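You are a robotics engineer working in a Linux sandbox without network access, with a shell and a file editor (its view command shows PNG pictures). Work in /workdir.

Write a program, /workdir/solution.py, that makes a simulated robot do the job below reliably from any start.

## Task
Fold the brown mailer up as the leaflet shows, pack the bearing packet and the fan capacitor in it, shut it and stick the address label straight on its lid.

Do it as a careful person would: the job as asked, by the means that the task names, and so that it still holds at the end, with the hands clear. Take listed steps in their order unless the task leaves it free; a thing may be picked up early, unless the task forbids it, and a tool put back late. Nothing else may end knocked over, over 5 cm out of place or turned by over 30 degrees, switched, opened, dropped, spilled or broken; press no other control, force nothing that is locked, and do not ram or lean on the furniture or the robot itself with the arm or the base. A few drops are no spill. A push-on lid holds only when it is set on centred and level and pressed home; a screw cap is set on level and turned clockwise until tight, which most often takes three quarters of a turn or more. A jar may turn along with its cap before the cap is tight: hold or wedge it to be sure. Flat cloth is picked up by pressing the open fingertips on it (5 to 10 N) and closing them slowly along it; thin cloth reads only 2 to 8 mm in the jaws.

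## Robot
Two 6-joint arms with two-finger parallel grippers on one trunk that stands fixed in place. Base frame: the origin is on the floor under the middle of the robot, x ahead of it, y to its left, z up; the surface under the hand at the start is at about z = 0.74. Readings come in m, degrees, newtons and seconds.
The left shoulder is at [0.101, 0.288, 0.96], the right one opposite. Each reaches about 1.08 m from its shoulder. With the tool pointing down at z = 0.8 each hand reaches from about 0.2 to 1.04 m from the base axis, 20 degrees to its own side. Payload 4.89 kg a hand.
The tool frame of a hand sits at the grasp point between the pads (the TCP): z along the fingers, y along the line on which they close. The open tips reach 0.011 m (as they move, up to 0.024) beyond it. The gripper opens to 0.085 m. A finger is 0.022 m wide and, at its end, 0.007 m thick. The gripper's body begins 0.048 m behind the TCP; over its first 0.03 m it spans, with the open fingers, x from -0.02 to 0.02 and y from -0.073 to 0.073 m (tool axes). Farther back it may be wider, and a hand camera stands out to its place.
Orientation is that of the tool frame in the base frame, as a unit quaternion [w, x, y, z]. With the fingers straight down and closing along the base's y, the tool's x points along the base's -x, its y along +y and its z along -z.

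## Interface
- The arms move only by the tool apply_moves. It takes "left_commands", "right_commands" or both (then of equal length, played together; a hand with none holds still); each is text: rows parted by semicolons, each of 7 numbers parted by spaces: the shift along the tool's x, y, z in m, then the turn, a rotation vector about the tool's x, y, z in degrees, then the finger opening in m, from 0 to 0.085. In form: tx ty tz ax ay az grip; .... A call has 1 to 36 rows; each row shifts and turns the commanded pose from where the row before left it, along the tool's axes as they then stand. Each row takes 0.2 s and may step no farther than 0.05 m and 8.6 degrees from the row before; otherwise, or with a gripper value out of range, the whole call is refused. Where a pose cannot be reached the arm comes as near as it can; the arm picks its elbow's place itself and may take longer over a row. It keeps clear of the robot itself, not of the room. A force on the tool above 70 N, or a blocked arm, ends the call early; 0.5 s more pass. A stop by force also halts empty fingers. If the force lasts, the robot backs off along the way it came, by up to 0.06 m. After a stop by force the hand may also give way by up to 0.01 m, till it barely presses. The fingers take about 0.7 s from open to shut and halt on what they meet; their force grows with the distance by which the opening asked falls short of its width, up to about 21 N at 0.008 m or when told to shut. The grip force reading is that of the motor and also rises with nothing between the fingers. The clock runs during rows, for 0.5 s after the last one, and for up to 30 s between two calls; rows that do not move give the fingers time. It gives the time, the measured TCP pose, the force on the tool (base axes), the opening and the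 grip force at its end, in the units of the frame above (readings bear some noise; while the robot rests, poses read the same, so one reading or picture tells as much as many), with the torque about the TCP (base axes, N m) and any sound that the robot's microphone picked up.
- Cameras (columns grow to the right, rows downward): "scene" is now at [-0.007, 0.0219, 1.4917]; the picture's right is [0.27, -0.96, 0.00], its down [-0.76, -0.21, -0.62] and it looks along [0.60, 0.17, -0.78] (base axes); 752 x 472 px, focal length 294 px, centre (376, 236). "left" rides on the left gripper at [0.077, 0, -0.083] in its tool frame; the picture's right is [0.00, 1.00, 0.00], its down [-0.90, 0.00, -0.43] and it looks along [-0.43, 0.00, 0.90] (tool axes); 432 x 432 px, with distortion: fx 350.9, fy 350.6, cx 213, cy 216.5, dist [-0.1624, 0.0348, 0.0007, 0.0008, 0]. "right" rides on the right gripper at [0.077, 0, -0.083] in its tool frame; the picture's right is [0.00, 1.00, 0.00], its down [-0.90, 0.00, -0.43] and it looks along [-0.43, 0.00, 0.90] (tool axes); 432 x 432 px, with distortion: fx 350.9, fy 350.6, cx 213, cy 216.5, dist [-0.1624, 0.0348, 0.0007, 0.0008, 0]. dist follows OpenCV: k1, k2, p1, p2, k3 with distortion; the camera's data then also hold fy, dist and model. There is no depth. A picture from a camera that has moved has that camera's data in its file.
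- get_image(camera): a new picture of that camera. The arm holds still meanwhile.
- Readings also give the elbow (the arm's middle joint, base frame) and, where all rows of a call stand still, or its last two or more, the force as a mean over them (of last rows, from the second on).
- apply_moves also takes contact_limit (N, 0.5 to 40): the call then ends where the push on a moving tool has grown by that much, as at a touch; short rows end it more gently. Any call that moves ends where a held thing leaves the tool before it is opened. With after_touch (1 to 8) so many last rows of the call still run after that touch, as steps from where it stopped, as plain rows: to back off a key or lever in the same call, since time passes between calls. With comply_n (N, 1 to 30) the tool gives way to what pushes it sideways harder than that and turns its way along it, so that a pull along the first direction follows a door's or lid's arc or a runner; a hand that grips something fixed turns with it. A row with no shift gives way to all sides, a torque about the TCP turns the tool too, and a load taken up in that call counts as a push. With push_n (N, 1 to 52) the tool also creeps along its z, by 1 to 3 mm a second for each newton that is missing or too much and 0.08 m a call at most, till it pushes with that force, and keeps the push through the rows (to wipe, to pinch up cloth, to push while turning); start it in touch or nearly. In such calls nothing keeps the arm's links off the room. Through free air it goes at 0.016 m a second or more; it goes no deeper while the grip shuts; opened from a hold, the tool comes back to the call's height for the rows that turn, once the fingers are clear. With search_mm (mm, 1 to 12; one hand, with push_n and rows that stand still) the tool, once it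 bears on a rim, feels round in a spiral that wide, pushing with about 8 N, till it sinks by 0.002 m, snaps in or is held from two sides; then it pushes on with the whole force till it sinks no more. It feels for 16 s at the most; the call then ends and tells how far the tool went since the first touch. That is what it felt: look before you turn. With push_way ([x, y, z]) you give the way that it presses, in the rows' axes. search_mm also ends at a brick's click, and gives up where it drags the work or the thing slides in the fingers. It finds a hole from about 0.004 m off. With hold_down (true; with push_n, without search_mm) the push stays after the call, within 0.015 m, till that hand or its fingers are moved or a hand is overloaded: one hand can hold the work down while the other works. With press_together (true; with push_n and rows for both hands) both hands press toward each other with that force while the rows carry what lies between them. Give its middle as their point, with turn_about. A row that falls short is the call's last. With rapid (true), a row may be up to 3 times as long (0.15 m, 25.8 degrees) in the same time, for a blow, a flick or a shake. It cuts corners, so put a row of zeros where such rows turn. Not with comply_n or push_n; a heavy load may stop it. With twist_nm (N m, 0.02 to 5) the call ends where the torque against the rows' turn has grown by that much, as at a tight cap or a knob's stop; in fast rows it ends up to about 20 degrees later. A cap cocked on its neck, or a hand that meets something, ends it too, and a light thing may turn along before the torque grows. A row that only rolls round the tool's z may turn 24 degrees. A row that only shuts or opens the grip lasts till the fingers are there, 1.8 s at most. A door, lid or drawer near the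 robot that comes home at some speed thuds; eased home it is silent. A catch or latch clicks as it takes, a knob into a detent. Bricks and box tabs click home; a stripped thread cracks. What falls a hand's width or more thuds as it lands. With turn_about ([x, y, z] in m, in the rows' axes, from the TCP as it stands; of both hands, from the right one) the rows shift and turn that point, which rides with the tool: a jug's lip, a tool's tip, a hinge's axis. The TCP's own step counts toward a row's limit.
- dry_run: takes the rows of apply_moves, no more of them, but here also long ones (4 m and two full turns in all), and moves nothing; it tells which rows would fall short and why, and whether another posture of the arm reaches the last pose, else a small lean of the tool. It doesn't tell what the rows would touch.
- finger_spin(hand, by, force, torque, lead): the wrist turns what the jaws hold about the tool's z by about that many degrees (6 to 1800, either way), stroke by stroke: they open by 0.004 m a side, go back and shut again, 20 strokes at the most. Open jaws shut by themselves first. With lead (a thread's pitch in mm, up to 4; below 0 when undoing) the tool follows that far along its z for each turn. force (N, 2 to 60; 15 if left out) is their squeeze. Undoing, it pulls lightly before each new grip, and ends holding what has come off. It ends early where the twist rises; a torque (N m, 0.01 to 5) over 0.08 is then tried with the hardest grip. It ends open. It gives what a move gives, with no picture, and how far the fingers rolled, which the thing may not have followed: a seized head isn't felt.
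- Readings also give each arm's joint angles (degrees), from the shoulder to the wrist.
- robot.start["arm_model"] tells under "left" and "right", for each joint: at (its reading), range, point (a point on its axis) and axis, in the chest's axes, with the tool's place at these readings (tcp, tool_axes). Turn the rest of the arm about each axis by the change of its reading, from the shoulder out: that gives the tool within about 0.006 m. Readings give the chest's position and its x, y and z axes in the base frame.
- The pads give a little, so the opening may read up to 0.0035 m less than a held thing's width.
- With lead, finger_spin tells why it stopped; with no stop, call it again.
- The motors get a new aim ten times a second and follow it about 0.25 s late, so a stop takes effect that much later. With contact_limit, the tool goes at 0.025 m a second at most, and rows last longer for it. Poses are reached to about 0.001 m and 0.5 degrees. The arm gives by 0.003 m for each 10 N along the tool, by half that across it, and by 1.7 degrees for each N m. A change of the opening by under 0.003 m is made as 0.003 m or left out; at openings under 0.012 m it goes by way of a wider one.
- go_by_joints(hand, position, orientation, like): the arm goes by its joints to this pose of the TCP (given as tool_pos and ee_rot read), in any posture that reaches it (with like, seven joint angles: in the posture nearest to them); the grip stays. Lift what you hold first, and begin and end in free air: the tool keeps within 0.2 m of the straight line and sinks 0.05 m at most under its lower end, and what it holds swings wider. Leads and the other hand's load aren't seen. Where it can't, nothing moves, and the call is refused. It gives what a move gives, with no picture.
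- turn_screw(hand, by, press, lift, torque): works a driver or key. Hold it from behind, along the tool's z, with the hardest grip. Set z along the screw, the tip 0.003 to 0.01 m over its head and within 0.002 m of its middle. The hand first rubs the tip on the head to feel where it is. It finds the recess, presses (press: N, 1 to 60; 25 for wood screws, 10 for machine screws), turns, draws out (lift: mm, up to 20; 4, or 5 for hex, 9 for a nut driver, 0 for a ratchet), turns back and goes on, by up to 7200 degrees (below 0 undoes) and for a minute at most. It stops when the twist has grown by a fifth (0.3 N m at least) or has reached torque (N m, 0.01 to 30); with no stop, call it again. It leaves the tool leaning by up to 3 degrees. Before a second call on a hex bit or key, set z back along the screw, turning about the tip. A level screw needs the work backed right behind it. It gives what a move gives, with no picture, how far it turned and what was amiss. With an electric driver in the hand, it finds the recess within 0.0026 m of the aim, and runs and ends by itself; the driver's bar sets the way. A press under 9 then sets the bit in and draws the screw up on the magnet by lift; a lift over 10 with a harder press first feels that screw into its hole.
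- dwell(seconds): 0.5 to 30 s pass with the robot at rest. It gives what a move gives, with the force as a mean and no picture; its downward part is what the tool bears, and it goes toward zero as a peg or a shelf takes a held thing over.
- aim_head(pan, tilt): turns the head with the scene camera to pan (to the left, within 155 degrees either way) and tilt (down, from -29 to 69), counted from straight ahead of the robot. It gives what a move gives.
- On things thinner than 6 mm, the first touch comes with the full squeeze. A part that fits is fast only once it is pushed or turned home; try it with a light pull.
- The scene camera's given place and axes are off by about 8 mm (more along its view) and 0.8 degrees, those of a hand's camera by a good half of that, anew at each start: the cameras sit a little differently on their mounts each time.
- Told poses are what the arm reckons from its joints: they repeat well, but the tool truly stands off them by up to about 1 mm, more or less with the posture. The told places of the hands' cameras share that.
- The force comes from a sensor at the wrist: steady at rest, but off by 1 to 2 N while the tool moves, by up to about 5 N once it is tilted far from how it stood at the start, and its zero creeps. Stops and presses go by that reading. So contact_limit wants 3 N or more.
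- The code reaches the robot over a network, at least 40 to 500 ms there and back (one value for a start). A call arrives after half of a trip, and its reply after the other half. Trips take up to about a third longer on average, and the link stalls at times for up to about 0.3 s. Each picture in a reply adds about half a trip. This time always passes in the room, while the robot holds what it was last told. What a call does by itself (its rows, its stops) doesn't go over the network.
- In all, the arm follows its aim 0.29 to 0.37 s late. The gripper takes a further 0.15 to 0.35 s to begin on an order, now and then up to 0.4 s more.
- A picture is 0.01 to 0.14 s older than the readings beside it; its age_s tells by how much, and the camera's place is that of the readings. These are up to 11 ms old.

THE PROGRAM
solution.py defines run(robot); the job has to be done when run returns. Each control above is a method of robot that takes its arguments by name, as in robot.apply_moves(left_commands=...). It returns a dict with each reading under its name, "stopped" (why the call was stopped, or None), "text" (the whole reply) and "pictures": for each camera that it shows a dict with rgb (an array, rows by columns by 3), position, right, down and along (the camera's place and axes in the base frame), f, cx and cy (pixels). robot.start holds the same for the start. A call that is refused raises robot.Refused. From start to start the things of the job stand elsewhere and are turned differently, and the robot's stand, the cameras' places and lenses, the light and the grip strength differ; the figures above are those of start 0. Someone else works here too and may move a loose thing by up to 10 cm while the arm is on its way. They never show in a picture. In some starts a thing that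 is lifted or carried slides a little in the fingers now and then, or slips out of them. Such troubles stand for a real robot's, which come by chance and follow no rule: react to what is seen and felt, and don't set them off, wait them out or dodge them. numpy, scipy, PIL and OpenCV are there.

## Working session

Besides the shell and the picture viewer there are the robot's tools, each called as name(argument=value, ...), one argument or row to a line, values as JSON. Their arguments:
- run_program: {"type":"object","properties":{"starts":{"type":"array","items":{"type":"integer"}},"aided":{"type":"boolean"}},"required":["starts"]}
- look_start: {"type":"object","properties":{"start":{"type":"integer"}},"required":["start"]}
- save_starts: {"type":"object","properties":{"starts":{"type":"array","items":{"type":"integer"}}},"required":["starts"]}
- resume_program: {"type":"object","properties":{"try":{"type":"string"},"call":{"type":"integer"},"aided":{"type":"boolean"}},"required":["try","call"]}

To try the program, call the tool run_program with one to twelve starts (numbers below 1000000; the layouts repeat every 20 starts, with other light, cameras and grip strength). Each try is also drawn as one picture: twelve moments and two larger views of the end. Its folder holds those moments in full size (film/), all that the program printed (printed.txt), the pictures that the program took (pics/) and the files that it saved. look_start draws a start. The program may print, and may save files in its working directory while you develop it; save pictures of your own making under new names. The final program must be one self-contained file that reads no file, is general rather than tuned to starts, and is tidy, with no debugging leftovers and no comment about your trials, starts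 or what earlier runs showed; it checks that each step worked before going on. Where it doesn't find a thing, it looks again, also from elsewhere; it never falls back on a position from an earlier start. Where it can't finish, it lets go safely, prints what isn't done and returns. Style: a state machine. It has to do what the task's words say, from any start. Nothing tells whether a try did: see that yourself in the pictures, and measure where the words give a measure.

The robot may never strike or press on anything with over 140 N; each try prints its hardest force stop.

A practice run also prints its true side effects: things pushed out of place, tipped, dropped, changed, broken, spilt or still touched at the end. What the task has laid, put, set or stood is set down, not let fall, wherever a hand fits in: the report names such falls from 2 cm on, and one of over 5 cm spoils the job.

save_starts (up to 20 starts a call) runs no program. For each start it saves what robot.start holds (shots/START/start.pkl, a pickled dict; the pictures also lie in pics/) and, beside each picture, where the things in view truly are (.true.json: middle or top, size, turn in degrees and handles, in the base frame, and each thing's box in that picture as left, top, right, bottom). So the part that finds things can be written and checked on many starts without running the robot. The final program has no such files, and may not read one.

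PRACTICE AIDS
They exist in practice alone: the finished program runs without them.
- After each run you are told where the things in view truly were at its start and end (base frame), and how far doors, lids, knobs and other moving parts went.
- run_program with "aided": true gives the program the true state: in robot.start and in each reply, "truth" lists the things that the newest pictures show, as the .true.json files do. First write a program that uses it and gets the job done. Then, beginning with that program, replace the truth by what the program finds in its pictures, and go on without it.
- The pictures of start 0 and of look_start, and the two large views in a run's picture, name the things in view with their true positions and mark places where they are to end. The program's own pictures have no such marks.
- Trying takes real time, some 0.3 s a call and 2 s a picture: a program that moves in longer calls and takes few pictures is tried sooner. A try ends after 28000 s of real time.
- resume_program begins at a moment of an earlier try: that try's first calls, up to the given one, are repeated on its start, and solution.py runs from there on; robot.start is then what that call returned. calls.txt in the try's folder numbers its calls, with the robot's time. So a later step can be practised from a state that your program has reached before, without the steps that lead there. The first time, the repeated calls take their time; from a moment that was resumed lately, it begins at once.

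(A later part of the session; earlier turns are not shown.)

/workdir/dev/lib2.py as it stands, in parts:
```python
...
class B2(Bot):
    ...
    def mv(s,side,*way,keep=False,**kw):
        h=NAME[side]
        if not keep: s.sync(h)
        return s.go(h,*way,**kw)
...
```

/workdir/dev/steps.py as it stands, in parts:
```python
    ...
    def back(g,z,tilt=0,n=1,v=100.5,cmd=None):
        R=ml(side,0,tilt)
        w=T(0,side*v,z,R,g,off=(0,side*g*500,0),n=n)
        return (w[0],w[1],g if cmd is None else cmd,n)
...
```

View /workdir/dev/v.png

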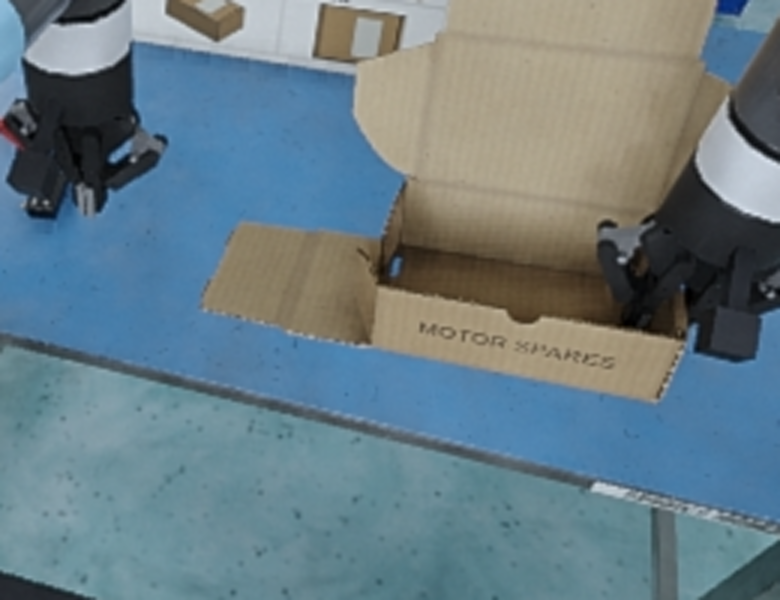

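```bash
cd /workdir; ls; ls dev; cat dev/lib.py dev/lib2.py
```

```text
dev
pics
runs
shots
solution.py
start0
__pycache__
geo.py
l
lib.py
lib2.py
m.py
o.py
ov.py
ov0.png
ov1.png
steps.py
v.png
v1.png
import numpy as np, cv2, time
from scipy.spatial.transform import Rotation as Rot, Slerp
np.set_printoptions(precision=4, suppress=True, linewidth=160)
def q2R(q): return Rot.from_quat([q[1],q[2],q[3],q[0]]).as_matrix()
def R2q(R):
    x,y,z,w=Rot.from_matrix(R).as_quat(); return [w,x,y,z]
def unit(v):
    v=np.asarray(v,float); return v/np.linalg.norm(v)
def rot(axis,deg): return Rot.from_rotvec(unit(axis)*np.radians(deg)).as_matrix()
def Rz(d): return rot([0,0,1],d)
def Ry(d): return rot([0,1,0],d)
def Rx(d): return rot([1,0,0],d)
DOWN=np.diag([-1.,1,-1])
def frame(z,y):
    z=unit(z); y=np.asarray(y,float); y=unit(y-z*(y@z)); return np.column_stack([np.cross(y,z),y,z])
class Bot:
    def __init__(s,robot):
        s.r=robot; s.last=robot.start
        s.p={};s.R={};s.g={}
        for h in('left','right'):
            s.sync(h); s.g[h]=min(0.085,s.last[h+'_grip_width'])
    def sync(s,h):
        s.p[h]=np.array(s.last[h+'_tool_pos']); s.R[h]=q2R(s.last[h+'_ee_rot'])
    def pos(s,h): return np.array(s.last[h+'_tool_pos'])
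    def force(s,h): return np.array(s.last[h+'_contact_force'])
    def path(s,h,way,step=0.045,turn=8.0):
        """way: list of (p,R,g[,n]) -> list of poses"""
        out=[];p,R,g=s.p[h],s.R[h],s.g[h]
        for w in way:
            p1=p if w[0] is None else np.asarray(w[0],float); R1=R if len(w)<2 or w[1] is None else w[1]; g1=g if len(w)<3 or w[2] is None else w[2]
            rv=Rot.from_matrix(R.T@R1).as_rotvec()
            n=max(1,int(np.ceil(np.linalg.norm(p1-p)/step)),int(np.ceil(np.degrees(np.linalg.norm(rv))/turn)),w[3] if len(w)>3 else 1)
            for i in range(1,n+1):
                out.append((p+(p1-p)*i/n,R@Rot.from_rotvec(rv*i/n).as_matrix(),g1))
            p,R,g=p1,R1,g1
        return out
    def rows(s,h,poses):
        p,R=s.p[h],s.R[h];rows=[]
        for p1,R1,g in poses:
            t=R.T@(p1-p); a=np.degrees(Rot.from_matrix(R.T@R1).as_rotvec())
            rows.append(' '.join(f'{v:.5f}' for v in (*t,*a,g))); p,R=p1,R1
        return ';'.join(rows)
    def play(s,P,tag='',**kw):
        n=max(len(v) for v in P.values())
        P={h:v+[v[-1]]*(n-len(v)) for h,v in P.items()}
        for i in range(0,n,36):
            a={h+'_commands':s.rows(h,v[i:i+36]) for h,v in P.items()}
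            s.last=s.r.apply_moves(**a,**kw)
            for h,v in P.items(): s.p[h],s.R[h],s.g[h]=v[min(i+35,n-1)]
            s.report(tag,P)
            if s.last['stopped'] or kw:
                for h in P: s.sync(h)
            if s.last['stopped']: break
        return s.last
    def report(s,tag,hs):
        L=s.last
        for h in hs:
            e=s.pos(h)-s.p[h]; a=np.degrees(np.linalg.norm(Rot.from_matrix(s.R[h].T@q2R(L[h+'_ee_rot'])).as_rotvec()))
            print(f"[{L['clock']:.1f}] {tag} {h[0]} p={s.pos(h)} err={np.round(e*1000,1)} {a:.1f}deg F={np.round(s.force(h),1)} w={L[h+'_grip_width']} gf={L[h+'_gripper_force']}", ('STOP '+str(L['stopped'])) if L['stopped'] else '', L.get('sound') or '')
    def go(s,h,*way,tag='',step=0.045,turn=8.0,**kw):
        return s.play({h:s.path(h,way,step,turn)},tag,**kw)
    def go2(s,lw,rw,tag='',step=0.045,turn=8.0,**kw):
        return s.play({'left':s.path('left',lw,step,turn),'right':s.path('right',rw,step,turn)},tag,**kw)
    def pic(s,c,name=None):
        r=s.r.get_image(camera=c); p=r['pictures'][c]
        s.picreply=r
        if name:
            import pickle
            cv2.imwrite(name+'.png',p['rgb'][:,:,::-1]); pickle.dump((p,r.get('truth')),open(name+'.pkl','wb'))
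        return p
def project(pic,P):
    d=np.asarray(P,float)-pic['position']
    z=d@pic['along']; x=d@pic['right']/z; y=d@pic['down']/z
    if 'dist' in pic:
        k1,k2,p1,p2,k3=pic['dist']; r2=np.minimum(x*x+y*y,1.6); f=1+r2*(k1+r2*(k2+r2*k3))
        x,y=x*f+2*p1*x*y+p2*(r2+2*x*x),y*f+p1*(r2+2*y*y)+2*p2*x*y
    return np.stack([pic['cx']+pic['f']*x,pic['cy']+pic.get('fy',pic['f'])*y],-1)
def ortho(pic,c,yaw,ur,vr,z,res):
    u=np.arange(ur[1],ur[0],-res);v=np.arange(vr[1],vr[0],-res)
    U,V=np.meshgrid(u,v,indexing='ij');R=Rz(yaw)
    P=np.stack([U,V,0*U],-1)@R.T+[c[0],c[1],z]
    m=project(pic,P).astype(np.float32)
    return cv2.remap(pic['rgb'],m[...,0],m[...,1],cv2.INTER_CUBIC)
SHORT={'front wall':'F','back wall':'B','lid':'lid','tuck flap':'tuck','left outer wall':'Lo','left wall top':'Lt','left inner wall':'Li','right outer wall':'Ro','right wall top':'Rt','right inner wall':'Ri','left front ear':'eLF','right front ear':'eRF','left back ear':'eLB','right back ear':'eRB','left lid wing':'wL','right lid wing':'wR'}
def angles(L):
    t=L.get('truth') or []
    A={SHORT[x['name'][13:]]:x['now'] for x in t if 'now' in x and x['name'][13:] in SHORT}
    m=[x for x in t if x['name']=='brown mailer']
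    return ' '.join(f'{k}={A[k]:.0f}' for k in SHORT.values() if k in A and abs(A[k])>0.5)+(f" @{m[0]['centre']} {m[0]['yaw']} t{m[0]['tilt']}" if m else '')
def log(*a):
    with open('log.txt','a') as f: print(*a,file=f)
def _report(s,tag,hs):
    L=s.last
    if not tag and not L['stopped']: return
    o=f"[{L['clock']:.0f}] {tag}"
    for h in('left','right'):
        if h not in hs:
            if np.linalg.norm(s.force(h))>3: o+=f" ({h[0]}F={','.join(f'{x:.0f}' for x in s.force(h))})"
            continue
        e=s.pos(h)-s.p[h]; p=s.pos(h); F=s.force(h)
        if hasattr(s,'RM'): p=s.RM.T@(p-s.C); e=s.RM.T@e; F=s.RM.T@F
        f=lambda v,n=1:','.join(f'{x:.{n}f}' for x in v)
        o+=f" {h[0]}:{f(p*1000)} e={f(e*1000)} F={f(F)}"+(f" w={L[h+'_grip_width']*1000:.1f}" if L[h+'_grip_width']>0 else '')
    if L['stopped']: o+=' STOP'+('' if 'as much as was asked' in L['stopped'] else ' left' if 'held thing left' in L['stopped'] else ' '+L['stopped'][:90])
    for k in L:
        if 'sound' in k or 'hear' in k: o+=f' {k}={L[k]}'
    if L.get('truth'):
        a=angles(L)
        if a!=getattr(s,'_a',None): o+=' | '+a
        s._a=a
    log(o)
Bot.report=_report
def _M(s,u,v,z): return s.C+s.RM@np.array([u,v,z])/1000
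def _loc(s,p): return s.RM.T@(p-s.C)*1000
def _dw(s,t,tag='dw',hs=('left','right')):
    s.last=s.r.dwell(seconds=t); s.report(tag,hs)
Bot.M=_M;Bot.loc=_loc;Bot.dw=_dw
def cs(a): return np.cos(np.radians(a))
def sn(a): return np.sin(np.radians(a))
def _truthpose(s):
    m=[x for x in s.last['truth'] if x['name']=='brown mailer'][0]
    T={x['name'][13:]:x for x in s.last['truth']}
    s.C=np.array([m['centre'][0],m['centre'][1],0.74]); yaw=m['yaw']+90
    s.RM=Rz(yaw)
Bot.tp=_truthpose
_r0=Bot.report
def _rep2(s,tag,hs):
    with open('texts.txt','a') as f: print('#',tag,'\n',s.last['text'],file=f)
    _r0(s,tag,hs)
Bot.report=_rep2
from lib import *
LEFT,RIGHT=1,-1
NAME={1:'left',-1:'right'}
def reach(g):
    c=(0.037-(0.085-g)/2)/0.0575
    return 1000*(0.011+0.0575*np.sqrt(1-c*c)-0.044)
def lean(du=0,dv=0,yaw=0):
    """wrist displaced toward +u by du degrees and toward +v by dv degrees"""
    a=np.hypot(du,dv)
    L=np.eye(3) if a<1e-9 else rot([-dv,du,0],a)
    return L@Rz(yaw)@DOWN
class B2(Bot):
    def T(s,u,v,z,R,g=0,off=(0,0,0),n=1):
        """tool point (tip middle + off, tool axes mm) at u,v,z"""
        p=np.array([u,v,z],float)-R@(np.array([0,0,reach(g)])+off)
        return (s.M(*p),s.RM@R,g,n)
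    def mv(s,side,*way,keep=False,**kw):
        h=NAME[side]
        if not keep: s.sync(h)
        return s.go(h,*way,**kw)
    def mv2(s,ways,keep=False,**kw):
        if not keep: s.sync('left');s.sync('right')
        return s.go2(ways[1],ways[-1],**kw)
    def hold(s,side,u,v,R,force=30,up=120):
        low=11*abs(R[2,0])+6.5*abs(R[2,1])
        s.mv(side,s.T(u,v,up,R),s.T(u,v,12+low,R))
        s.mv(side,s.T(u,v,2+low,R,n=3))
        s.mv(side,s.T(u,v,2+low,R,n=5),push_n=force,hold_down=True,tag='hold')
    def up(s,side,dz=0.12,g=None):
        h=NAME[side]; s.sync(h); s.go(h,(s.p[h]+[0,0,0.02],None,g,2),(s.p[h]+[0,0,dz],))
def chain(*segs):
    """end point of hinged panels (length, angle) from a hinge: returns (outward, up, total angle)"""
    x=z=a=0
    for l,d in segs:
        a+=d; x+=l*cs(a); z+=l*sn(a)
    return x,z,a
def _dry(s,side,*way):
    h=NAME[side]; s.sync(h)
    P=s.path(h,way,0.1,20)[:36]
    r=s.r.dry_run(**{h+'_commands':s.rows(h,P)})
    return r['text']
B2.dry=_dry
```

```bash
cd /workdir; cat dev/steps.py; cat solution.py; cat dev/l; cat dev/m.py
```

```text
from lib2 import *
E=-25
def sup(R,n): return 11*abs(np.dot(n,R[:,0]))+6.5*abs(np.dot(n,R[:,1]))
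UP=np.array([0,0,1.])
def hold(b,side,u,v,R,force=30,up=110):
    low=sup(R,UP)
    b.mv(side,b.T(u,v,up,R),b.T(u,v,14+low,R))
    b.mv(side,b.T(u,v,2+low,R,n=4))
    way=[float(x) for x in R.T@-UP]
    b.mv(side,b.T(u,v,2+low,R,n=5),push_n=force,push_way=way,hold_down=True,tag='hold')
def cage(b,C1,yaw1):
    T=b.T;R=lean()
    spots={LEFT:(-61.6-12.5,151+8),RIGHT:(61.6+12.5,-151-8)}
    b.mv2({s:[T(*p,150,R),T(*p,10,R)] for s,p in spots.items()})
    b.mv2({s:[T(*p,0.3,R,n=5)] for s,p in spots.items()},keep=True,tag='down')
    C0=b.C.copy();y0=np.degrees(np.arctan2(b.RM[1,0],b.RM[0,0]))
    W={LEFT:[],RIGHT:[]}
    for t in np.linspace(0,1,15)[1:]:
        b.C=C0+(np.array(C1)-C0)*t;b.RM=Rz(y0+(yaw1-y0)*t)
        for s,p in spots.items(): W[s].append(T(*p,0.3,R))
    b.mv2(W,keep=True,tag='moved')
    b.mv2({s:[T(*p,120,R)] for s,p in spots.items()},keep=True,tag='up')
def back_wall(b,top=160,dwell=8):
    T=b.T
    RS=lean(-20,0,90)
    def saw(t,r=80):
        n=np.array([-sn(t),0,cs(t)]);return T(*(np.array([E-r*cs(t),-40,-r*sn(t)])+n*(3+sup(RS,n))),RS)
    RW=lambda a:lean(0,65,90-a)
    b.mv2({RIGHT:[T(E-80,-40,120,RS),saw(-8)],LEFT:[T(185,190,150,RW(20)),T(185,180,30,RW(20))]})
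    b.mv(RIGHT,*[saw(t) for t in range(-6,21,2)],tag='seesaw')
    b.mv(LEFT,T(185,108,30,RW(20)),step=0.02,tag='under')
    b.pic('scene','s0')
    b.mv(RIGHT,*[saw(t) for t in range(18,-9,-2)],T(E-80,-40,100,RS),tag='release')
    hold(b,RIGHT,10,-60,lean(-20,-20,30))
    def on(a,flex=6):
        x,z,t=chain((63,a),(72,flex));n=np.array([sn(t),0,-cs(t)])
        return T(*(np.array([61.6+x,108,1.5+z])+n*np.interp(a,[20,40,60,80],[22,18,14,11])),RW(a))
    b.mv(LEFT,*[on(a) for a in range(20,91,5)],tag='up90')
    b.mv(LEFT,*[on(a) for a in range(85,34,-5)],tag='back')
    b.up(RIGHT,0.09)
    hold(b,RIGHT,-5,-150,lean(0,-30,90))
    def at(a,s,v,R):
        x,z,t=chain((min(s,63),a),(max(s-63,0),6*max(s-63,0)/72));n=np.array([sn(t),0,-cs(t)])
        return T(*(np.array([61.6+x,v,1.5+z])+n*(1.5+sup(R,n))),R)
    RP=lean(10,10,-110)
    way=[on(a) for a in range(40,126,5)]+[at(125,125,70,lean(5,48,-65)),at(125,100,35,lean(10,25,-100)),at(125,70,10,RP),at(125,48,0,RP)]
    b.mv(LEFT,*way[:-4],tag='up125')
    for w in way[-4:]: b.mv(LEFT,w,step=0.015,keep=True,tag='slide')
    press=[at(a,48,0,RP) for a in range(130,top+1,5)]
    for w in press[-4:]: b.mv(LEFT,w,step=0.003,keep=True,tag='press')
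    b.pic('scene','s1')
    b.dw(dwell,hs=['left'])
    b.mv(LEFT,*(way[5:]+press)[::-1],step=0.015,keep=True,tag='back')
    b.mv(LEFT,(b.pos('left')+b.RM@[0,0.1,0.05],),tag='out')
    b.up(RIGHT,0.15)
def front_wall(b,top=155,dwell=8):
    T=b.T
    RF=lean(-15,0,0);RH=lean(-10,25,0);v=-40
    def on(a,gap=0):
        if a<=105: rad,d=60.4,np.interp(a,[0,30,90],[28,24,13.4])
        else: rad,d=47,0
        return T(-61.6-rad*cs(a)-1.5*sn(a)-gap,v,1.5+rad*sn(a)-1.5*cs(a),RF,off=(-11,0,-d))
    b.mv2({LEFT:[T(0,200,200,RH),T(10,60,150,RH)],RIGHT:[T(-146,v,120,RF),T(-146,v,-28,RF)]},tag='in')
    hold(b,LEFT,15,60,RH,35)
    b.mv(RIGHT,on(0,2),on(0,-0.5),step=0.004,tag='f0')
    for a in(5,10,20,40): b.mv(RIGHT,on(a),step=0.004,keep=True,tag=f'f{a}')
    b.mv(RIGHT,*[on(a) for a in range(45,136,5)],step=0.008,keep=True,tag='f135')
    b.mv(RIGHT,on(top),step=0.002,keep=True,tag=f'press')
    b.dw(dwell,hs=['right'])
    b.mv(RIGHT,*[on(a) for a in range(top,69,-5)],T(-100,v,100,RF),keep=True,tag='rel')
def ml(side,du,dv,yaw=0): return lean(du,side*dv,side*yaw)
def ear(b,side,end,wall,top=145,dwell=4):
    """end: +1 back, -1 front; wall: its angle"""
    T=b.T
    def R(a):
        if end<0: return ml(side,0,20)
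        return ml(side,*[np.interp(a,[0,90,160],k) for k in([10,-12,-20],[45,45,30],[30,0,-30])])
    upw=np.array([end*cs(wall),0,sn(wall)]);inw=np.array([-end*sn(wall),0,cs(wall)]);out=np.array([0,side,0.])
    def on(a,rad=40,gap=0,h=None):
        h=h or np.interp(a,[0,90,145],[22,28,13])
        n=-inw*cs(a)+out*sn(a)
        p=np.array([end*61.6,side*95,1.5])+upw*h+rad*(out*cs(a)+inw*sn(a))+n*(1.5+gap+sup(R(a),n))
        return T(*p,R(a))
    s=on(-22,gap=9)
    if end>0: b.mv(side,T(115,side*215,110,R(0)),T(112,side*190,25,R(0)),s,tag='in')
    else: b.mv(side,T(-105,side*130,110,R(0)),s,tag='in')
    b.mv(side,*[on(a) for a in range(-20,91,10)])
    b.mv(side,*[on(a) for a in range(100,141,10)],keep=True)
    b.mv(side,*[on(a) for a in range(145,top+1,5)],keep=True,tag='etop')
    b.dw(dwell,tag='')
    b.mv(side,*[on(a,h=13) for a in range(top,79,-10)],on(70,gap=5,h=13),keep=True,tag='rel')
    b.mv(side,(b.pos(NAME[side])+b.RM@[0,side*0.07,0.10],))
def ears(b,side,F,B):
    b.mv(side,b.T(-20,side*200,160,ml(side,0,20)))
    hold(b,-side,8,-side*15,ml(-side,-12,12),30,up=130)
    ear(b,side,-1,F)
    ear(b,side,1,B)
    b.up(-side,0.13)
def side_wall(b,side):
    T=b.T;h=NAME[side]
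    b.mv(side,T(-45,side*250,140,ml(side,0,35)));b.g[NAME[-side]]=0
    hold(b,-side,8,-side*8,ml(-side,-12,12),30,up=130)
    R=ml(side,0,35)
    def lift(a,u=-45):
        n=np.array([0,side*sn(a),-cs(a)])
        if a<=55: 
            d=np.interp(a,[0,55],[26,22])
            return T(u,side*(98.2+130*cs(a)+1.5*sn(a)),1.5+130*sn(a)-1.5*cs(a),R,off=(0,-side*13,-d))
        return T(*(np.array([u,side*(98.2+110*cs(a)),1.5+110*sn(a)])+n*(1.5+np.interp(a,[55,90],[13,7]))),R)
    b.mv(side,T(-45,side*252,-20,R),lift(0),step=0.02,tag='under')
    b.mv(side,*[lift(a) for a in range(5,46,5)],keep=True,tag='l45')
    b.mv(side,*[lift(a) for a in range(50,86,5)],lift(85,0),step=0.02,keep=True,tag='l85')
    def over(f,g=0.06,r=45):
        R=ml(side,0,np.interp(f,[90,180,220],[35,15,0]))
        k=np.clip((f-90)/2,0,90) ; n=np.array([0,side*sn(f),-cs(f)])
        p=np.array([0,side*(98.2-6.7*sn(k)+r*cs(f)),64.6+6.7*cs(k)+r*sn(f)])
        return T(*(p+n*(1.5+3.25*abs(n@R[:,1]))),R,g,off=(0,-side*(g*500+3.25),0))
    b.mv(side,*[over(80,g) for g in(0.012,0.024,0.036,0.048,0.06,0.06,0.06)],keep=True,tag='open')
    b.mv(side,*[over(f) for f in range(85,136,5)],keep=True,tag='o135')
    b.mv(side,*[over(f) for f in range(140,181,5)],keep=True,tag='o180')
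    def back(g,z,tilt=0,n=1,v=100.5,cmd=None):
        R=ml(side,0,tilt)
        w=T(0,side*v,z,R,g,off=(0,side*g*500,0),n=n)
        return (w[0],w[1],g if cmd is None else cmd,n)
    b.mv(side,back(0.06,50,14,2),back(0.055,48,12,4),keep=True)
    for g,z,t in((0.05,43,8),(0.044,38,4),(0.036,33,0),(0.028,30,0),(0.024,29,0),(0.024,22,0),(0.027,16,0)):
        r=b.mv(side,back(g,z,t,4))
        if abs(r[h+'_contact_force'][2])>25: return
    for k in range(7):
        w=b.last[h+'_grip_width']
        if w<0.011: break
        b.mv(side,back(w,17+1.5*k,0,4,v=101,cmd=0),tag='pinch')
    for z in(12,9,7):
        b.mv(side,back(0.0097,z,0,3,v=99.7,cmd=0),tag='down')
    b.mv(side,(None,None,0.02,4),tag='open')
    b.up(side,0.1)
    b.up(-side,0.13)
import sys,re; sys.path.insert(0,'/workdir/dev')
from steps import *
def run(robot):
    b=B2(robot)
    b.tp();b.g={'left':0,'right':0}
    side_wall(b,RIGHT)
    b.pic('scene','s0');b.dw(0.5,'');b.tp()
    side_wall(b,LEFT)
    b.mv2({s:[b.T(-20,s*220,220,lean())] for s in(1,-1)})
    b.pic('scene','s1');b.dw(0.5)
#!/bin/bash
# last log; optional grep pattern; angles only shown when changed
cat $(ls -d /workdir/runs/* | tail -1)/log.txt | grep -E "${1:-.}" | python3 -c "
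import sys,re
last={}
for l in sys.stdin:
    l=l.rstrip()
    l=re.sub(r' \([lr]F=[^)]*\)','',l)
    if ' | ' in l:
        a,t=l.split(' | ',1);ang,_,pos=t.partition('@')
        d=dict(x.split('=') for x in ang.split())
        ch=[f'{k}={v}' for k,v in d.items() if abs(int(v)-last.get(k,0))>1]
        for k,v in d.items():
            if abs(int(v)-last.get(k,0))>1: last[k]=int(v)
        if pos!=last.get('@'): ch.append('@'+pos.replace(' ',''));last['@']=pos
        l=a+(' | '+' '.join(ch) if ch else '')
    print(re.sub(r' e=(-?[01]\.\d,){2}-?[01]\.\d','',l))
"
import sys,cv2,numpy as np,glob
# montage: m.py run scale cols names...
run=sorted(glob.glob(f'/workdir/runs/{sys.argv[1]}_*'))[0] if sys.argv[1]!='last' else sorted(glob.glob('/workdir/runs/*'))[-1]
sc=float(sys.argv[2]);cols=int(sys.argv[3]);ims=[]
for n in sys.argv[4:]:
    flip=not n.endswith('!'); n=n.rstrip('!')
    for f in sorted(glob.glob(f'{run}/{n}.png')):
        im=cv2.imread(f)
        if im.shape[1]==432 and flip: im=im[::-1,::-1]
        im=cv2.resize(im,None,fx=sc,fy=sc,interpolation=cv2.INTER_CUBIC if sc>1 else cv2.INTER_AREA)
        cv2.putText(im,f.split('/')[-1][:-4],(4,16),0,0.55,(0,255,255),1); ims.append(im)
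H=max(i.shape[0] for i in ims);W=max(i.shape[1] for i in ims)
rows=(len(ims)+cols-1)//cols;out=np.zeros((rows*H,cols*W,3),np.uint8)
for k,i in enumerate(ims): out[k//cols*H:k//cols*H+i.shape[0],k%cols*W:k%cols*W+i.shape[1]]=i
cv2.imwrite('/workdir/dev/v.png',out)
```

```bash
cd /workdir; cat dev/geo.py
```

```text
"""offline geometry: blank model, gripper point cloud, clearance, arm IK"""
from lib2 import *
import pickle
def mirror(P): return [(u,-v) for u,v in P]
def sym(P): return list(P)+mirror(P)[::-1]
def panels():
    D={'base':(None,None,None,sym([(-61.6,98.2),(61.6,98.2)]))}
    D['F']=('base',(-61.6,0),(0,1),sym([(-122,96),(-61.6,96)]))
    D['B']=('base',(61.6,0),(0,-1),sym([(61.6,96),(124.6,96)]))
    D['lid']=('B',(124.6,0),(0,-1),sym([(124.6,87),(244.3,87)]))
    D['tuck']=('lid',(244.3,0),(0,-1),sym([(244.3,81),(282,81),(295,76),(300,63)]))
    for s,n in((1,'L'),(-1,'R')):
        m=lambda P:[(u,s*v) for u,v in P]
        D['e'+n+'F']=('F',(0,s*95),(s,0),m([(-63,95),(-63,151),(-105,151),(-118,127),(-120,95)]))
        D['e'+n+'B']=('B',(0,s*95),(s,0),m([(63,95),(63,151),(105,151),(118,127),(120,95)]))
        D['w'+n]=('lid',(0,s*87),(s,0),m([(128,87),(131,97),(140,110),(179,138),(219,138),(237,100),(237,87)]))
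        D[n+'o']=('base',(0,s*98.2),(s,0),m([(-61.6,98.2),(-61.6,161.3),(61.6,161.3),(61.6,98.2)]))
        D[n+'t']=(n+'o',(0,s*161.3),(s,0),m([(-58,161.3),(-58,168),(58,168),(58,161.3)]))
        D[n+'i']=(n+'t',(0,s*168),(s,0),m([(-57.5,168),(-54,227.5),(54,227.5),(57.5,168)]))
    return D
PAN=panels()
def poses(A,base=None):
    T={'base':base if base is not None else (np.eye(3),np.array([0,0,1.5]))}
    for n,(p,pt,ax,_) in PAN.items():
        if p is None: continue
        R,t=T[p]; r=rot([*ax,0],A.get(n,0)); o=np.array([*pt,0.])
        T[n]=(R@r,t+R@(o-r@o))
    return T
def gripper(g=0):
    """points in tool axes (mm, from the TCP)"""
    P=[];tip=reach(g);w=g*500
    def box(x,y0,y1,h0,h1,st=3.):
        X,Y,H=np.meshgrid(np.linspace(-x,x,int(2*x/st)+2),np.linspace(y0,y1,int(abs(y1-y0)/st)+2),np.linspace(h0,h1,int(abs(h1-h0)/st)+2))
        P.append(np.stack([X.ravel(),Y.ravel(),-H.ravel()],1))
    for s in(1,-1):
        box(11,s*w,s*(w+6.5),-tip,-tip+37)
        box(11,s*(w+6.5),s*(w+13),-tip+7,-tip+40)
        f=g/0.085
        a=np.array([30+44*f,20+15*f]);b=np.array([62+12*f,64+20*f]);c=np.array([w+13,-tip+37])
        for p,q,x in((c,a,11),(a,b,14),(b,np.array([40,100]),19)):
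            for t in np.linspace(0,1,14):
                y,h=p+(q-p)*t; P.append(np.array([[xx,s*y,-h] for xx in(-x,0,x)]))
    box(19,-20,20,48,100,6)
    for h in np.arange(100,245,8):
        a=np.linspace(0,2*np.pi,24,endpoint=False);r=37.5 if h<150 else 45
        P.append(np.stack([r*np.cos(a),r*np.sin(a),-h+0*a],1))
    X,Y,H=np.meshgrid(np.linspace(38,97,10),np.linspace(-21,21,6),np.linspace(81,115,6));P.append(np.stack([X.ravel(),Y.ravel(),-H.ravel()],1))
    X,Y,H=np.meshgrid(np.linspace(-54,-30,5),np.linspace(-12,12,4),np.linspace(82,122,6));P.append(np.stack([X.ravel(),Y.ravel(),-H.ravel()],1))
    return np.vstack(P)
_G={}
def pdist(Q,poly):
    poly=np.array(poly,float);a=poly;b=np.roll(poly,-1,0);d=b-a
    r=Q[:,None,:2]-a;t=np.clip((r*d).sum(-1)/(d*d).sum(-1),0,1)
    e=np.linalg.norm(r-t[...,None]*d,axis=-1).min(1)
    cr=((a[:,1]>Q[:,None,1])!=(b[:,1]>Q[:,None,1]))&(Q[:,None,0]<a[:,0]+(Q[:,None,1]-a[:,1])*d[:,0]/np.where(d[:,1]==0,1e-9,d[:,1]))
    e=np.where(cr.sum(1)%2==1,0,e)
    return np.hypot(e,Q[:,2])-1.5
def cloud(tip,R,g=0,off=(0,0,0)):
    if g not in _G:_G[g]=gripper(g)
    p=np.array(tip,float)-R@(np.array([0,0,reach(g)])+off)
    return _G[g]@R.T+p,_G[g]
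def clear(tip,R,A,g=0,off=(0,0,0),base=None,edge=-25,show=12):
    W,G=cloud(tip,R,g,off);out=[]
    for n,(Rp,t) in poses(A,base).items():
        d=pdist((W-t)@Rp,PAN[n][3]);i=d.argmin()
        if d[i]<show: out.append(f'{n}:{d[i]:.0f}(h{-G[i,2]:.0f})')
    d=np.hypot(np.maximum(W[:,2],0),np.maximum(edge-W[:,0],0));i=d.argmin()
    if d[i]<show: out.append(f'table:{d[i]:.0f}(h{-G[i,2]:.0f})')
    return ' '.join(out)
class Arm:
    def __init__(s,start,h):
        m=start['arm_model'][h];s.m=m;s.k=[0,1,3,4,5,6]
        s.at=np.array(m['at'])[s.k];s.pt=np.array(m['point'])[s.k];s.ax=np.array(m['axis'])[s.k];s.rg=np.array(m['range'])[s.k]
        s.Rc=np.array(start['chest axes']).T;s.pc=np.array(start['chest position'])
    def fk(s,q):
        R=np.eye(3);t=np.zeros(3);pts=[];axs=[]
        for i in range(6):
            pts.append(R@s.pt[i]+t);axs.append(R@s.ax[i])
            r=rot(s.ax[i],q[i]-s.at[i]);t=t+R@(s.pt[i]-r@s.pt[i]);R=R@r
        p=R@np.array(s.m['tcp'])+t
        return s.Rc@p+s.pc,s.Rc@R@np.array(s.m['tool_axes']).T,np.array(pts)@s.Rc.T+s.pc,np.array(axs)@s.Rc.T
    def ik(s,p,R,q=None):
        q=s.at.copy() if q is None else np.array(q,float)
        for _ in range(200):
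            p0,R0,pts,axs=s.fk(q)
            e=np.r_[p-p0,0.3*Rot.from_matrix(R@R0.T).as_rotvec()]
            if np.linalg.norm(e)<1e-4: break
            J=np.vstack([np.cross(axs,p0-pts).T,0.3*axs.T])
            d=np.degrees(np.linalg.solve(J.T@J+1e-4*np.eye(6),J.T@e));q=q+d*min(1,10/np.abs(d).max())
        return q,np.linalg.norm(e),min((q-s.rg[:,0]).min(),(s.rg[:,1]-q).min())
def margin(tip,R,A,g=0,off=(0,0,0),skip=(),hmin=-5,edge=-25,cap=40):
    W,G=cloud(tip,R,g,off);m=-G[:,2]>hmin;W=W[m];G=G[m];best=(cap,'')
    for n,(Rp,t) in poses(A).items():
        if n in skip: continue
        Q=(W-t)@Rp;k=np.abs(Q[:,2])<best[0]+2
        if not k.any(): continue
        d=pdist(Q[k],PAN[n][3]);i=d.argmin()
        if d[i]<best[0]: best=(d[i],f'{n}(h{-G[k][i,2]:.0f})')
    d=np.hypot(np.maximum(W[:,2],0),np.maximum(edge-W[:,0],0));i=d.argmin()
    if d[i]<best[0]: best=(d[i],f'table(h{-G[i,2]:.0f})')
    return best
def search(f,dus,dvs,yaws,top=6):
    out=[]
    for du in dus:
        for dv in dvs:
            for y in yaws:
                m=min(f(lean(du,dv,y)));out.append((round(m[0],1),du,dv,y,m[1]))
    out.sort(reverse=True);print(*out[:top],sep='\n')
```

```bash
cd /workdir; python3 - <<'E'
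import re
s=open('dev/steps.py').read()
s=s.replace("r=b.mv(side,back(g,z,t,4))","r=b.mv(side,back(g,z,t,4),tag=f'g{g} z{z}')")
s=s.replace("b.mv(side,back(0.06,50,14,2),back(0.055,48,12,4),keep=True)","b.mv(side,back(0.06,50,14,2),back(0.055,48,12,4),keep=True,tag='b55')")
s=s.replace("if abs(r[h+'_contact_force'][2])>25: return","if abs(r[h+'_contact_force'][2])>25: b.pic('scene','jam');b.pic(h,'jamh');b.dw(0.5);raise SystemExit")
open('dev/steps.py','w').write(s)
E
cat runs/023*/log.txt | cut -c1-250
```

```text
[243] g0.036 (lF=-8,-0,30) r:-0.4,-81.7,58.7 e=-0.4,0.8,2.6 F=0.7,1.8,1.5 w=36.0 STOP left | F=85 B=85 lid=1 Ro=90 Rt=95 Ri=40 eLF=82 eRF=90 eLB=84 @[0.432, 0.049, 0.741] -91.0 t0
[244] g0.028 (lF=-8,1,30) r:-0.2,-86.4,53.9 e=-0.2,0.1,0.0 F=-0.4,1.6,3.2 w=28.9 STOP left | F=86 B=86 lid=1 Ro=90 Rt=98 Ri=53 eLF=82 eRF=90 eLB=84 @[0.432, 0.049, 0.741] -91.0 t0
[246] g0.024 (lF=-8,1,30) r:-0.3,-87.3,53.5 e=-0.3,1.2,0.4 F=-1.9,2.6,2.2 w=24.5 | F=86 B=86 lid=1 Ro=90 Rt=98 Ri=57 eLF=82 eRF=90 eLB=84 @[0.432, 0.049, 0.741] -91.0 t0
[247] g0.024 (lF=-7,1,30) r:0.5,-88.7,47.7 e=0.5,-0.2,1.6 F=-0.4,3.3,4.5 w=24.8 | F=86 B=86 lid=1 Ro=90 Rt=98 Ri=62 eLF=82 eRF=90 eLB=84 @[0.432, 0.049, 0.741] -91.0 t0
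[249] g0.027 (lF=-8,2,30) r:0.5,-88.2,40.4 e=0.5,-1.2,0.5 F=-0.8,-1.4,5.5 w=28.6 | F=86 B=86 lid=1 Ro=89 Rt=98 Ri=62 eLF=82 eRF=90 eLB=84 @[0.432, 0.049, 0.741] -91.0 t0
[251] pinch (lF=-8,3,32) r:0.2,-88.1,41.0 e=0.2,-1.4,0.2 F=1.2,-3.9,3.8 w=22.4 | F=86 B=86 lid=1 Ro=90 Rt=87 Ri=78 eLF=82 eRF=90 eLB=84 @[0.432, 0.049, 0.741] -91.0 t0
[252] pinch (lF=-7,1,30) r:0.2,-88.6,41.1 e=0.2,1.2,-1.6 F=0.3,-3.0,1.9 w=21.1 | F=86 B=86 lid=1 Ro=90 Rt=82 Ri=84 eLF=82 eRF=90 eLB=84 @[0.432, 0.049, 0.741] -91.0 t0
[254] pinch (lF=-6,2,30) r:0.4,-94.1,42.2 e=0.4,-3.7,-2.1 F=4.2,-9.9,-0.2 w=9.2 | F=86 B=86 lid=1 Ro=90 Rt=70 Ri=110 eLF=82 eRF=90 eLB=84 @[0.432, 0.049, 0.741] -91.0 t0
[255] down (lF=-6,2,30) r:0.4,-94.1,42.3 e=0.4,0.7,-0.2 F=4.0,-8.6,-2.1 w=9.2
[257] down (lF=-6,2,30) r:0.3,-94.2,42.3 e=0.3,0.6,2.8 F=5.0,-9.3,5.2 w=9.2 | F=86 B=86 lid=1 Ro=90 Rt=70 Ri=110 eLF=82 eRF=90 eLB=84 @[0.432, 0.05, 0.741] -91.0 t0
[258] down (lF=-5,2,29) r:0.4,-94.2,42.2 e=0.4,0.6,5.7 F=0.3,-8.4,18.1 w=9.2
[259] down (lF=-5,3,29) r:0.3,-93.9,38.1 e=0.3,0.9,4.6 F=1.4,-11.3,28.9 w=9.5 heard=click, click | F=87 B=87 lid=1 Ro=90 Rt=81 Ri=99 eLF=82 eRF=90 eLB=84 @[0.432, 0.05, 0.741] -91.0 t0
[262] open (lF=-6,2,30) r:0.0,-94.0,38.4 e=-0.3,-0.1,0.3 F=-0.6,-0.4,0.5 w=30.3 | F=88 B=88 lid=1 Ro=90 Rt=81 Ri=98 eLF=82 eRF=90 eLB=84 eRB=90 @[0.432, 0.05, 0.741] -91.0 t0
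[270] top (lF=-4,2,29) r:10.4,-97.1,89.5 e=0.4,2.1,-2.4 F=-6.7,-4.1,31.4 | F=88 B=88 lid=-3 Ro=90 Rt=84 Ri=96 eLF=82 eRF=90 eLB=84 wR=-1 @[0.433, 0.05, 0.741] -91.0 t0
[274] dw l:2.7,20.0,27.5 e=0.6,0.4,0.0 F=-4.6,2.5,29.8 r:10.3,-96.3,177.0 e=-0.1,0.8,-12.5 F=-0.6,0.8,-1.2 | F=88 B=88 lid=-2 Ro=90 Rt=84 Ri=95 eLF=82 eRF=90 eLB=84 wR=-1 @[0.433, 0.05, 0.741] -91.0 t0
```

resume_program(
  try="020_start0",
  call=87,
  aided=true,
)

```text
start 0: the program ran to its end; ended at 241 s after 16 calls; force stops 0; side effects: spares box is still touched; spares box right inner is still touched; picture: runs/025_start0/film.png
truly, at the start (base frame, m): brown mailer middle [0.49, 0.082, 0.741], turned -89.0 degrees; bearing packet middle [0.679, 0.474, 0.749], turned 154.0 degrees; brown mailer inside top [0.494, 0.082, 0.743], turned -89.0 degrees; fan capacitor middle [0.579, 0.408, 0.749], turned 7.0 degrees; address label middle [0.745, -0.123, 0.81], turned -117.0 degrees; brown mailer right lid wing middle [0.677, -0.027, 0.741], turned to 0.0 degrees (shut 90.0, open 0.0); brown mailer right back ear middle [0.583, -0.04, 0.741], turned to 0.0 degrees (shut 90.0, open 0.0); brown mailer left inner wall middle [0.489, 0.281, 0.741], turned to 0.0 degrees (shut 90.0, open 0.0); label feeder middle [0.794, -0.147, 0.792], turned -117.0 degrees; brown mailer right wall top middle [0.492, -0.083, 0.741], turned to 0.0 degrees (shut 90.0, open 0.0); brown mailer right outer wall middle [0.492, -0.048, 0.741], turned to 0.0 degrees (shut 90.0, open 0.0); brown mailer lid middle [0.675, 0.083, 0.741], turned to -0.0 degrees (shut 90.0, open 0.0); brown mailer right inner wall middle [0.492, -0.118, 0.741], turned to 0.0 degrees (shut 90.0, open 0.0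); brown mailer left wall top middle [0.489, 0.246, 0.741], turned to 0.0 degrees (shut 90.0, open 0.0); brown mailer back wall middle [0.584, 0.083, 0.741], turned to -0.0 degrees (shut 90.0, open 0.0); brown mailer tuck flap middle [0.763, 0.084, 0.741], turned to -0.0 degrees (shut 90.0, open 0.0)
truly, at the end (base frame, m): brown mailer middle [0.432, 0.049, 0.741], turned -91.0 degrees; bearing packet middle [0.679, 0.474, 0.749], turned 154.0 degrees; brown mailer inside top [0.436, 0.049, 0.743], turned -91.0 degrees; brown mailer right wall top middle [0.43, -0.046, 0.804], turned to 90.4 degrees (shut 90.0, open 0.0); brown mailer right inner wall middle [0.431, -0.012, 0.798], turned to 11.4 degrees (shut 90.0, open 0.0); brown mailer right outer wall middle [0.43, -0.049, 0.773], turned to 89.8 degrees (shut 90.0, open 0.0); brown mailer right back ear middle [0.467, -0.046, 0.774], turned to 89.6 degrees (shut 90.0, open 0.0); brown mailer right front ear middle [0.393, -0.045, 0.774], turned to 89.6 degrees (shut 90.0, open 0.0); brown mailer back wall middle [0.496, 0.048, 0.773], turned to 84.5 degrees (shut 90.0, open 0.0); brown mailer front wall middle [0.367, 0.05, 0.773], turned to 84.5 degrees (shut 90.0, open 0.0); brown mailer right lid wing middle [0.502, -0.062, 0.865], turned to 0.0 degrees (shut 90.0, open 0.0); brown mailer left back ear middle [0.47, 0.147, 0.774], turned to 83.6 degrees (shut 90.0, open 0.0); brown mailer left front ear middle [0.396, 0.148, 0.774], turned to 82.4 degrees (shut 90.0, open 0.0); brown mailer lid middle [0.504, 0.048, 0.864], turned to 1.0 degrees (shut 90.0, open 0.0); brown mailer left outer wall middle [0.434, 0.179, 0.741], turned to 0.1 degrees (shut 90.0, open 0.0); brown mailer left lid wing middle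 [0.502, 0.158, 0.865], turned to 7.6 degrees (shut 90.0, open 0.0)
truly, parts that move: brown mailer right lid wing turns from 90 (shut) to 0 (open) degrees: 0 at the start, 0 to 0 on the way, 0 at the end; brown mailer right back ear turns from 90 (shut) to 0 (open) degrees: 0 at the start, 0 to 90.1 on the way, 89.6 at the end; brown mailer left inner wall turns from 90 (shut) to 0 (open) degrees: 0 at the start, 0 to 0 on the way, -0 at the end; brown mailer right wall top turns from 90 (shut) to 0 (open) degrees: 0 at the start, 0 to 90.4 on the way, 90.4 at the end; brown mailer right outer wall turns from 90 (shut) to 0 (open) degrees: 0 at the start, 0 to 90.4 on the way, 89.8 at the end; brown mailer lid turns from 90 (shut) to 0 (open) degrees: -0 at the start, -0 to 1 on the way, 1 at the end; brown mailer right inner wall turns from 90 (shut) to 0 (open) degrees: 0 at the start, 0 to 13.7 on the way, 11.4 at the end; brown mailer left wall top turns from 90 (shut) to 0 (open) degrees: 0 at the start, 0 to 0 on the way, -0 at the end
```

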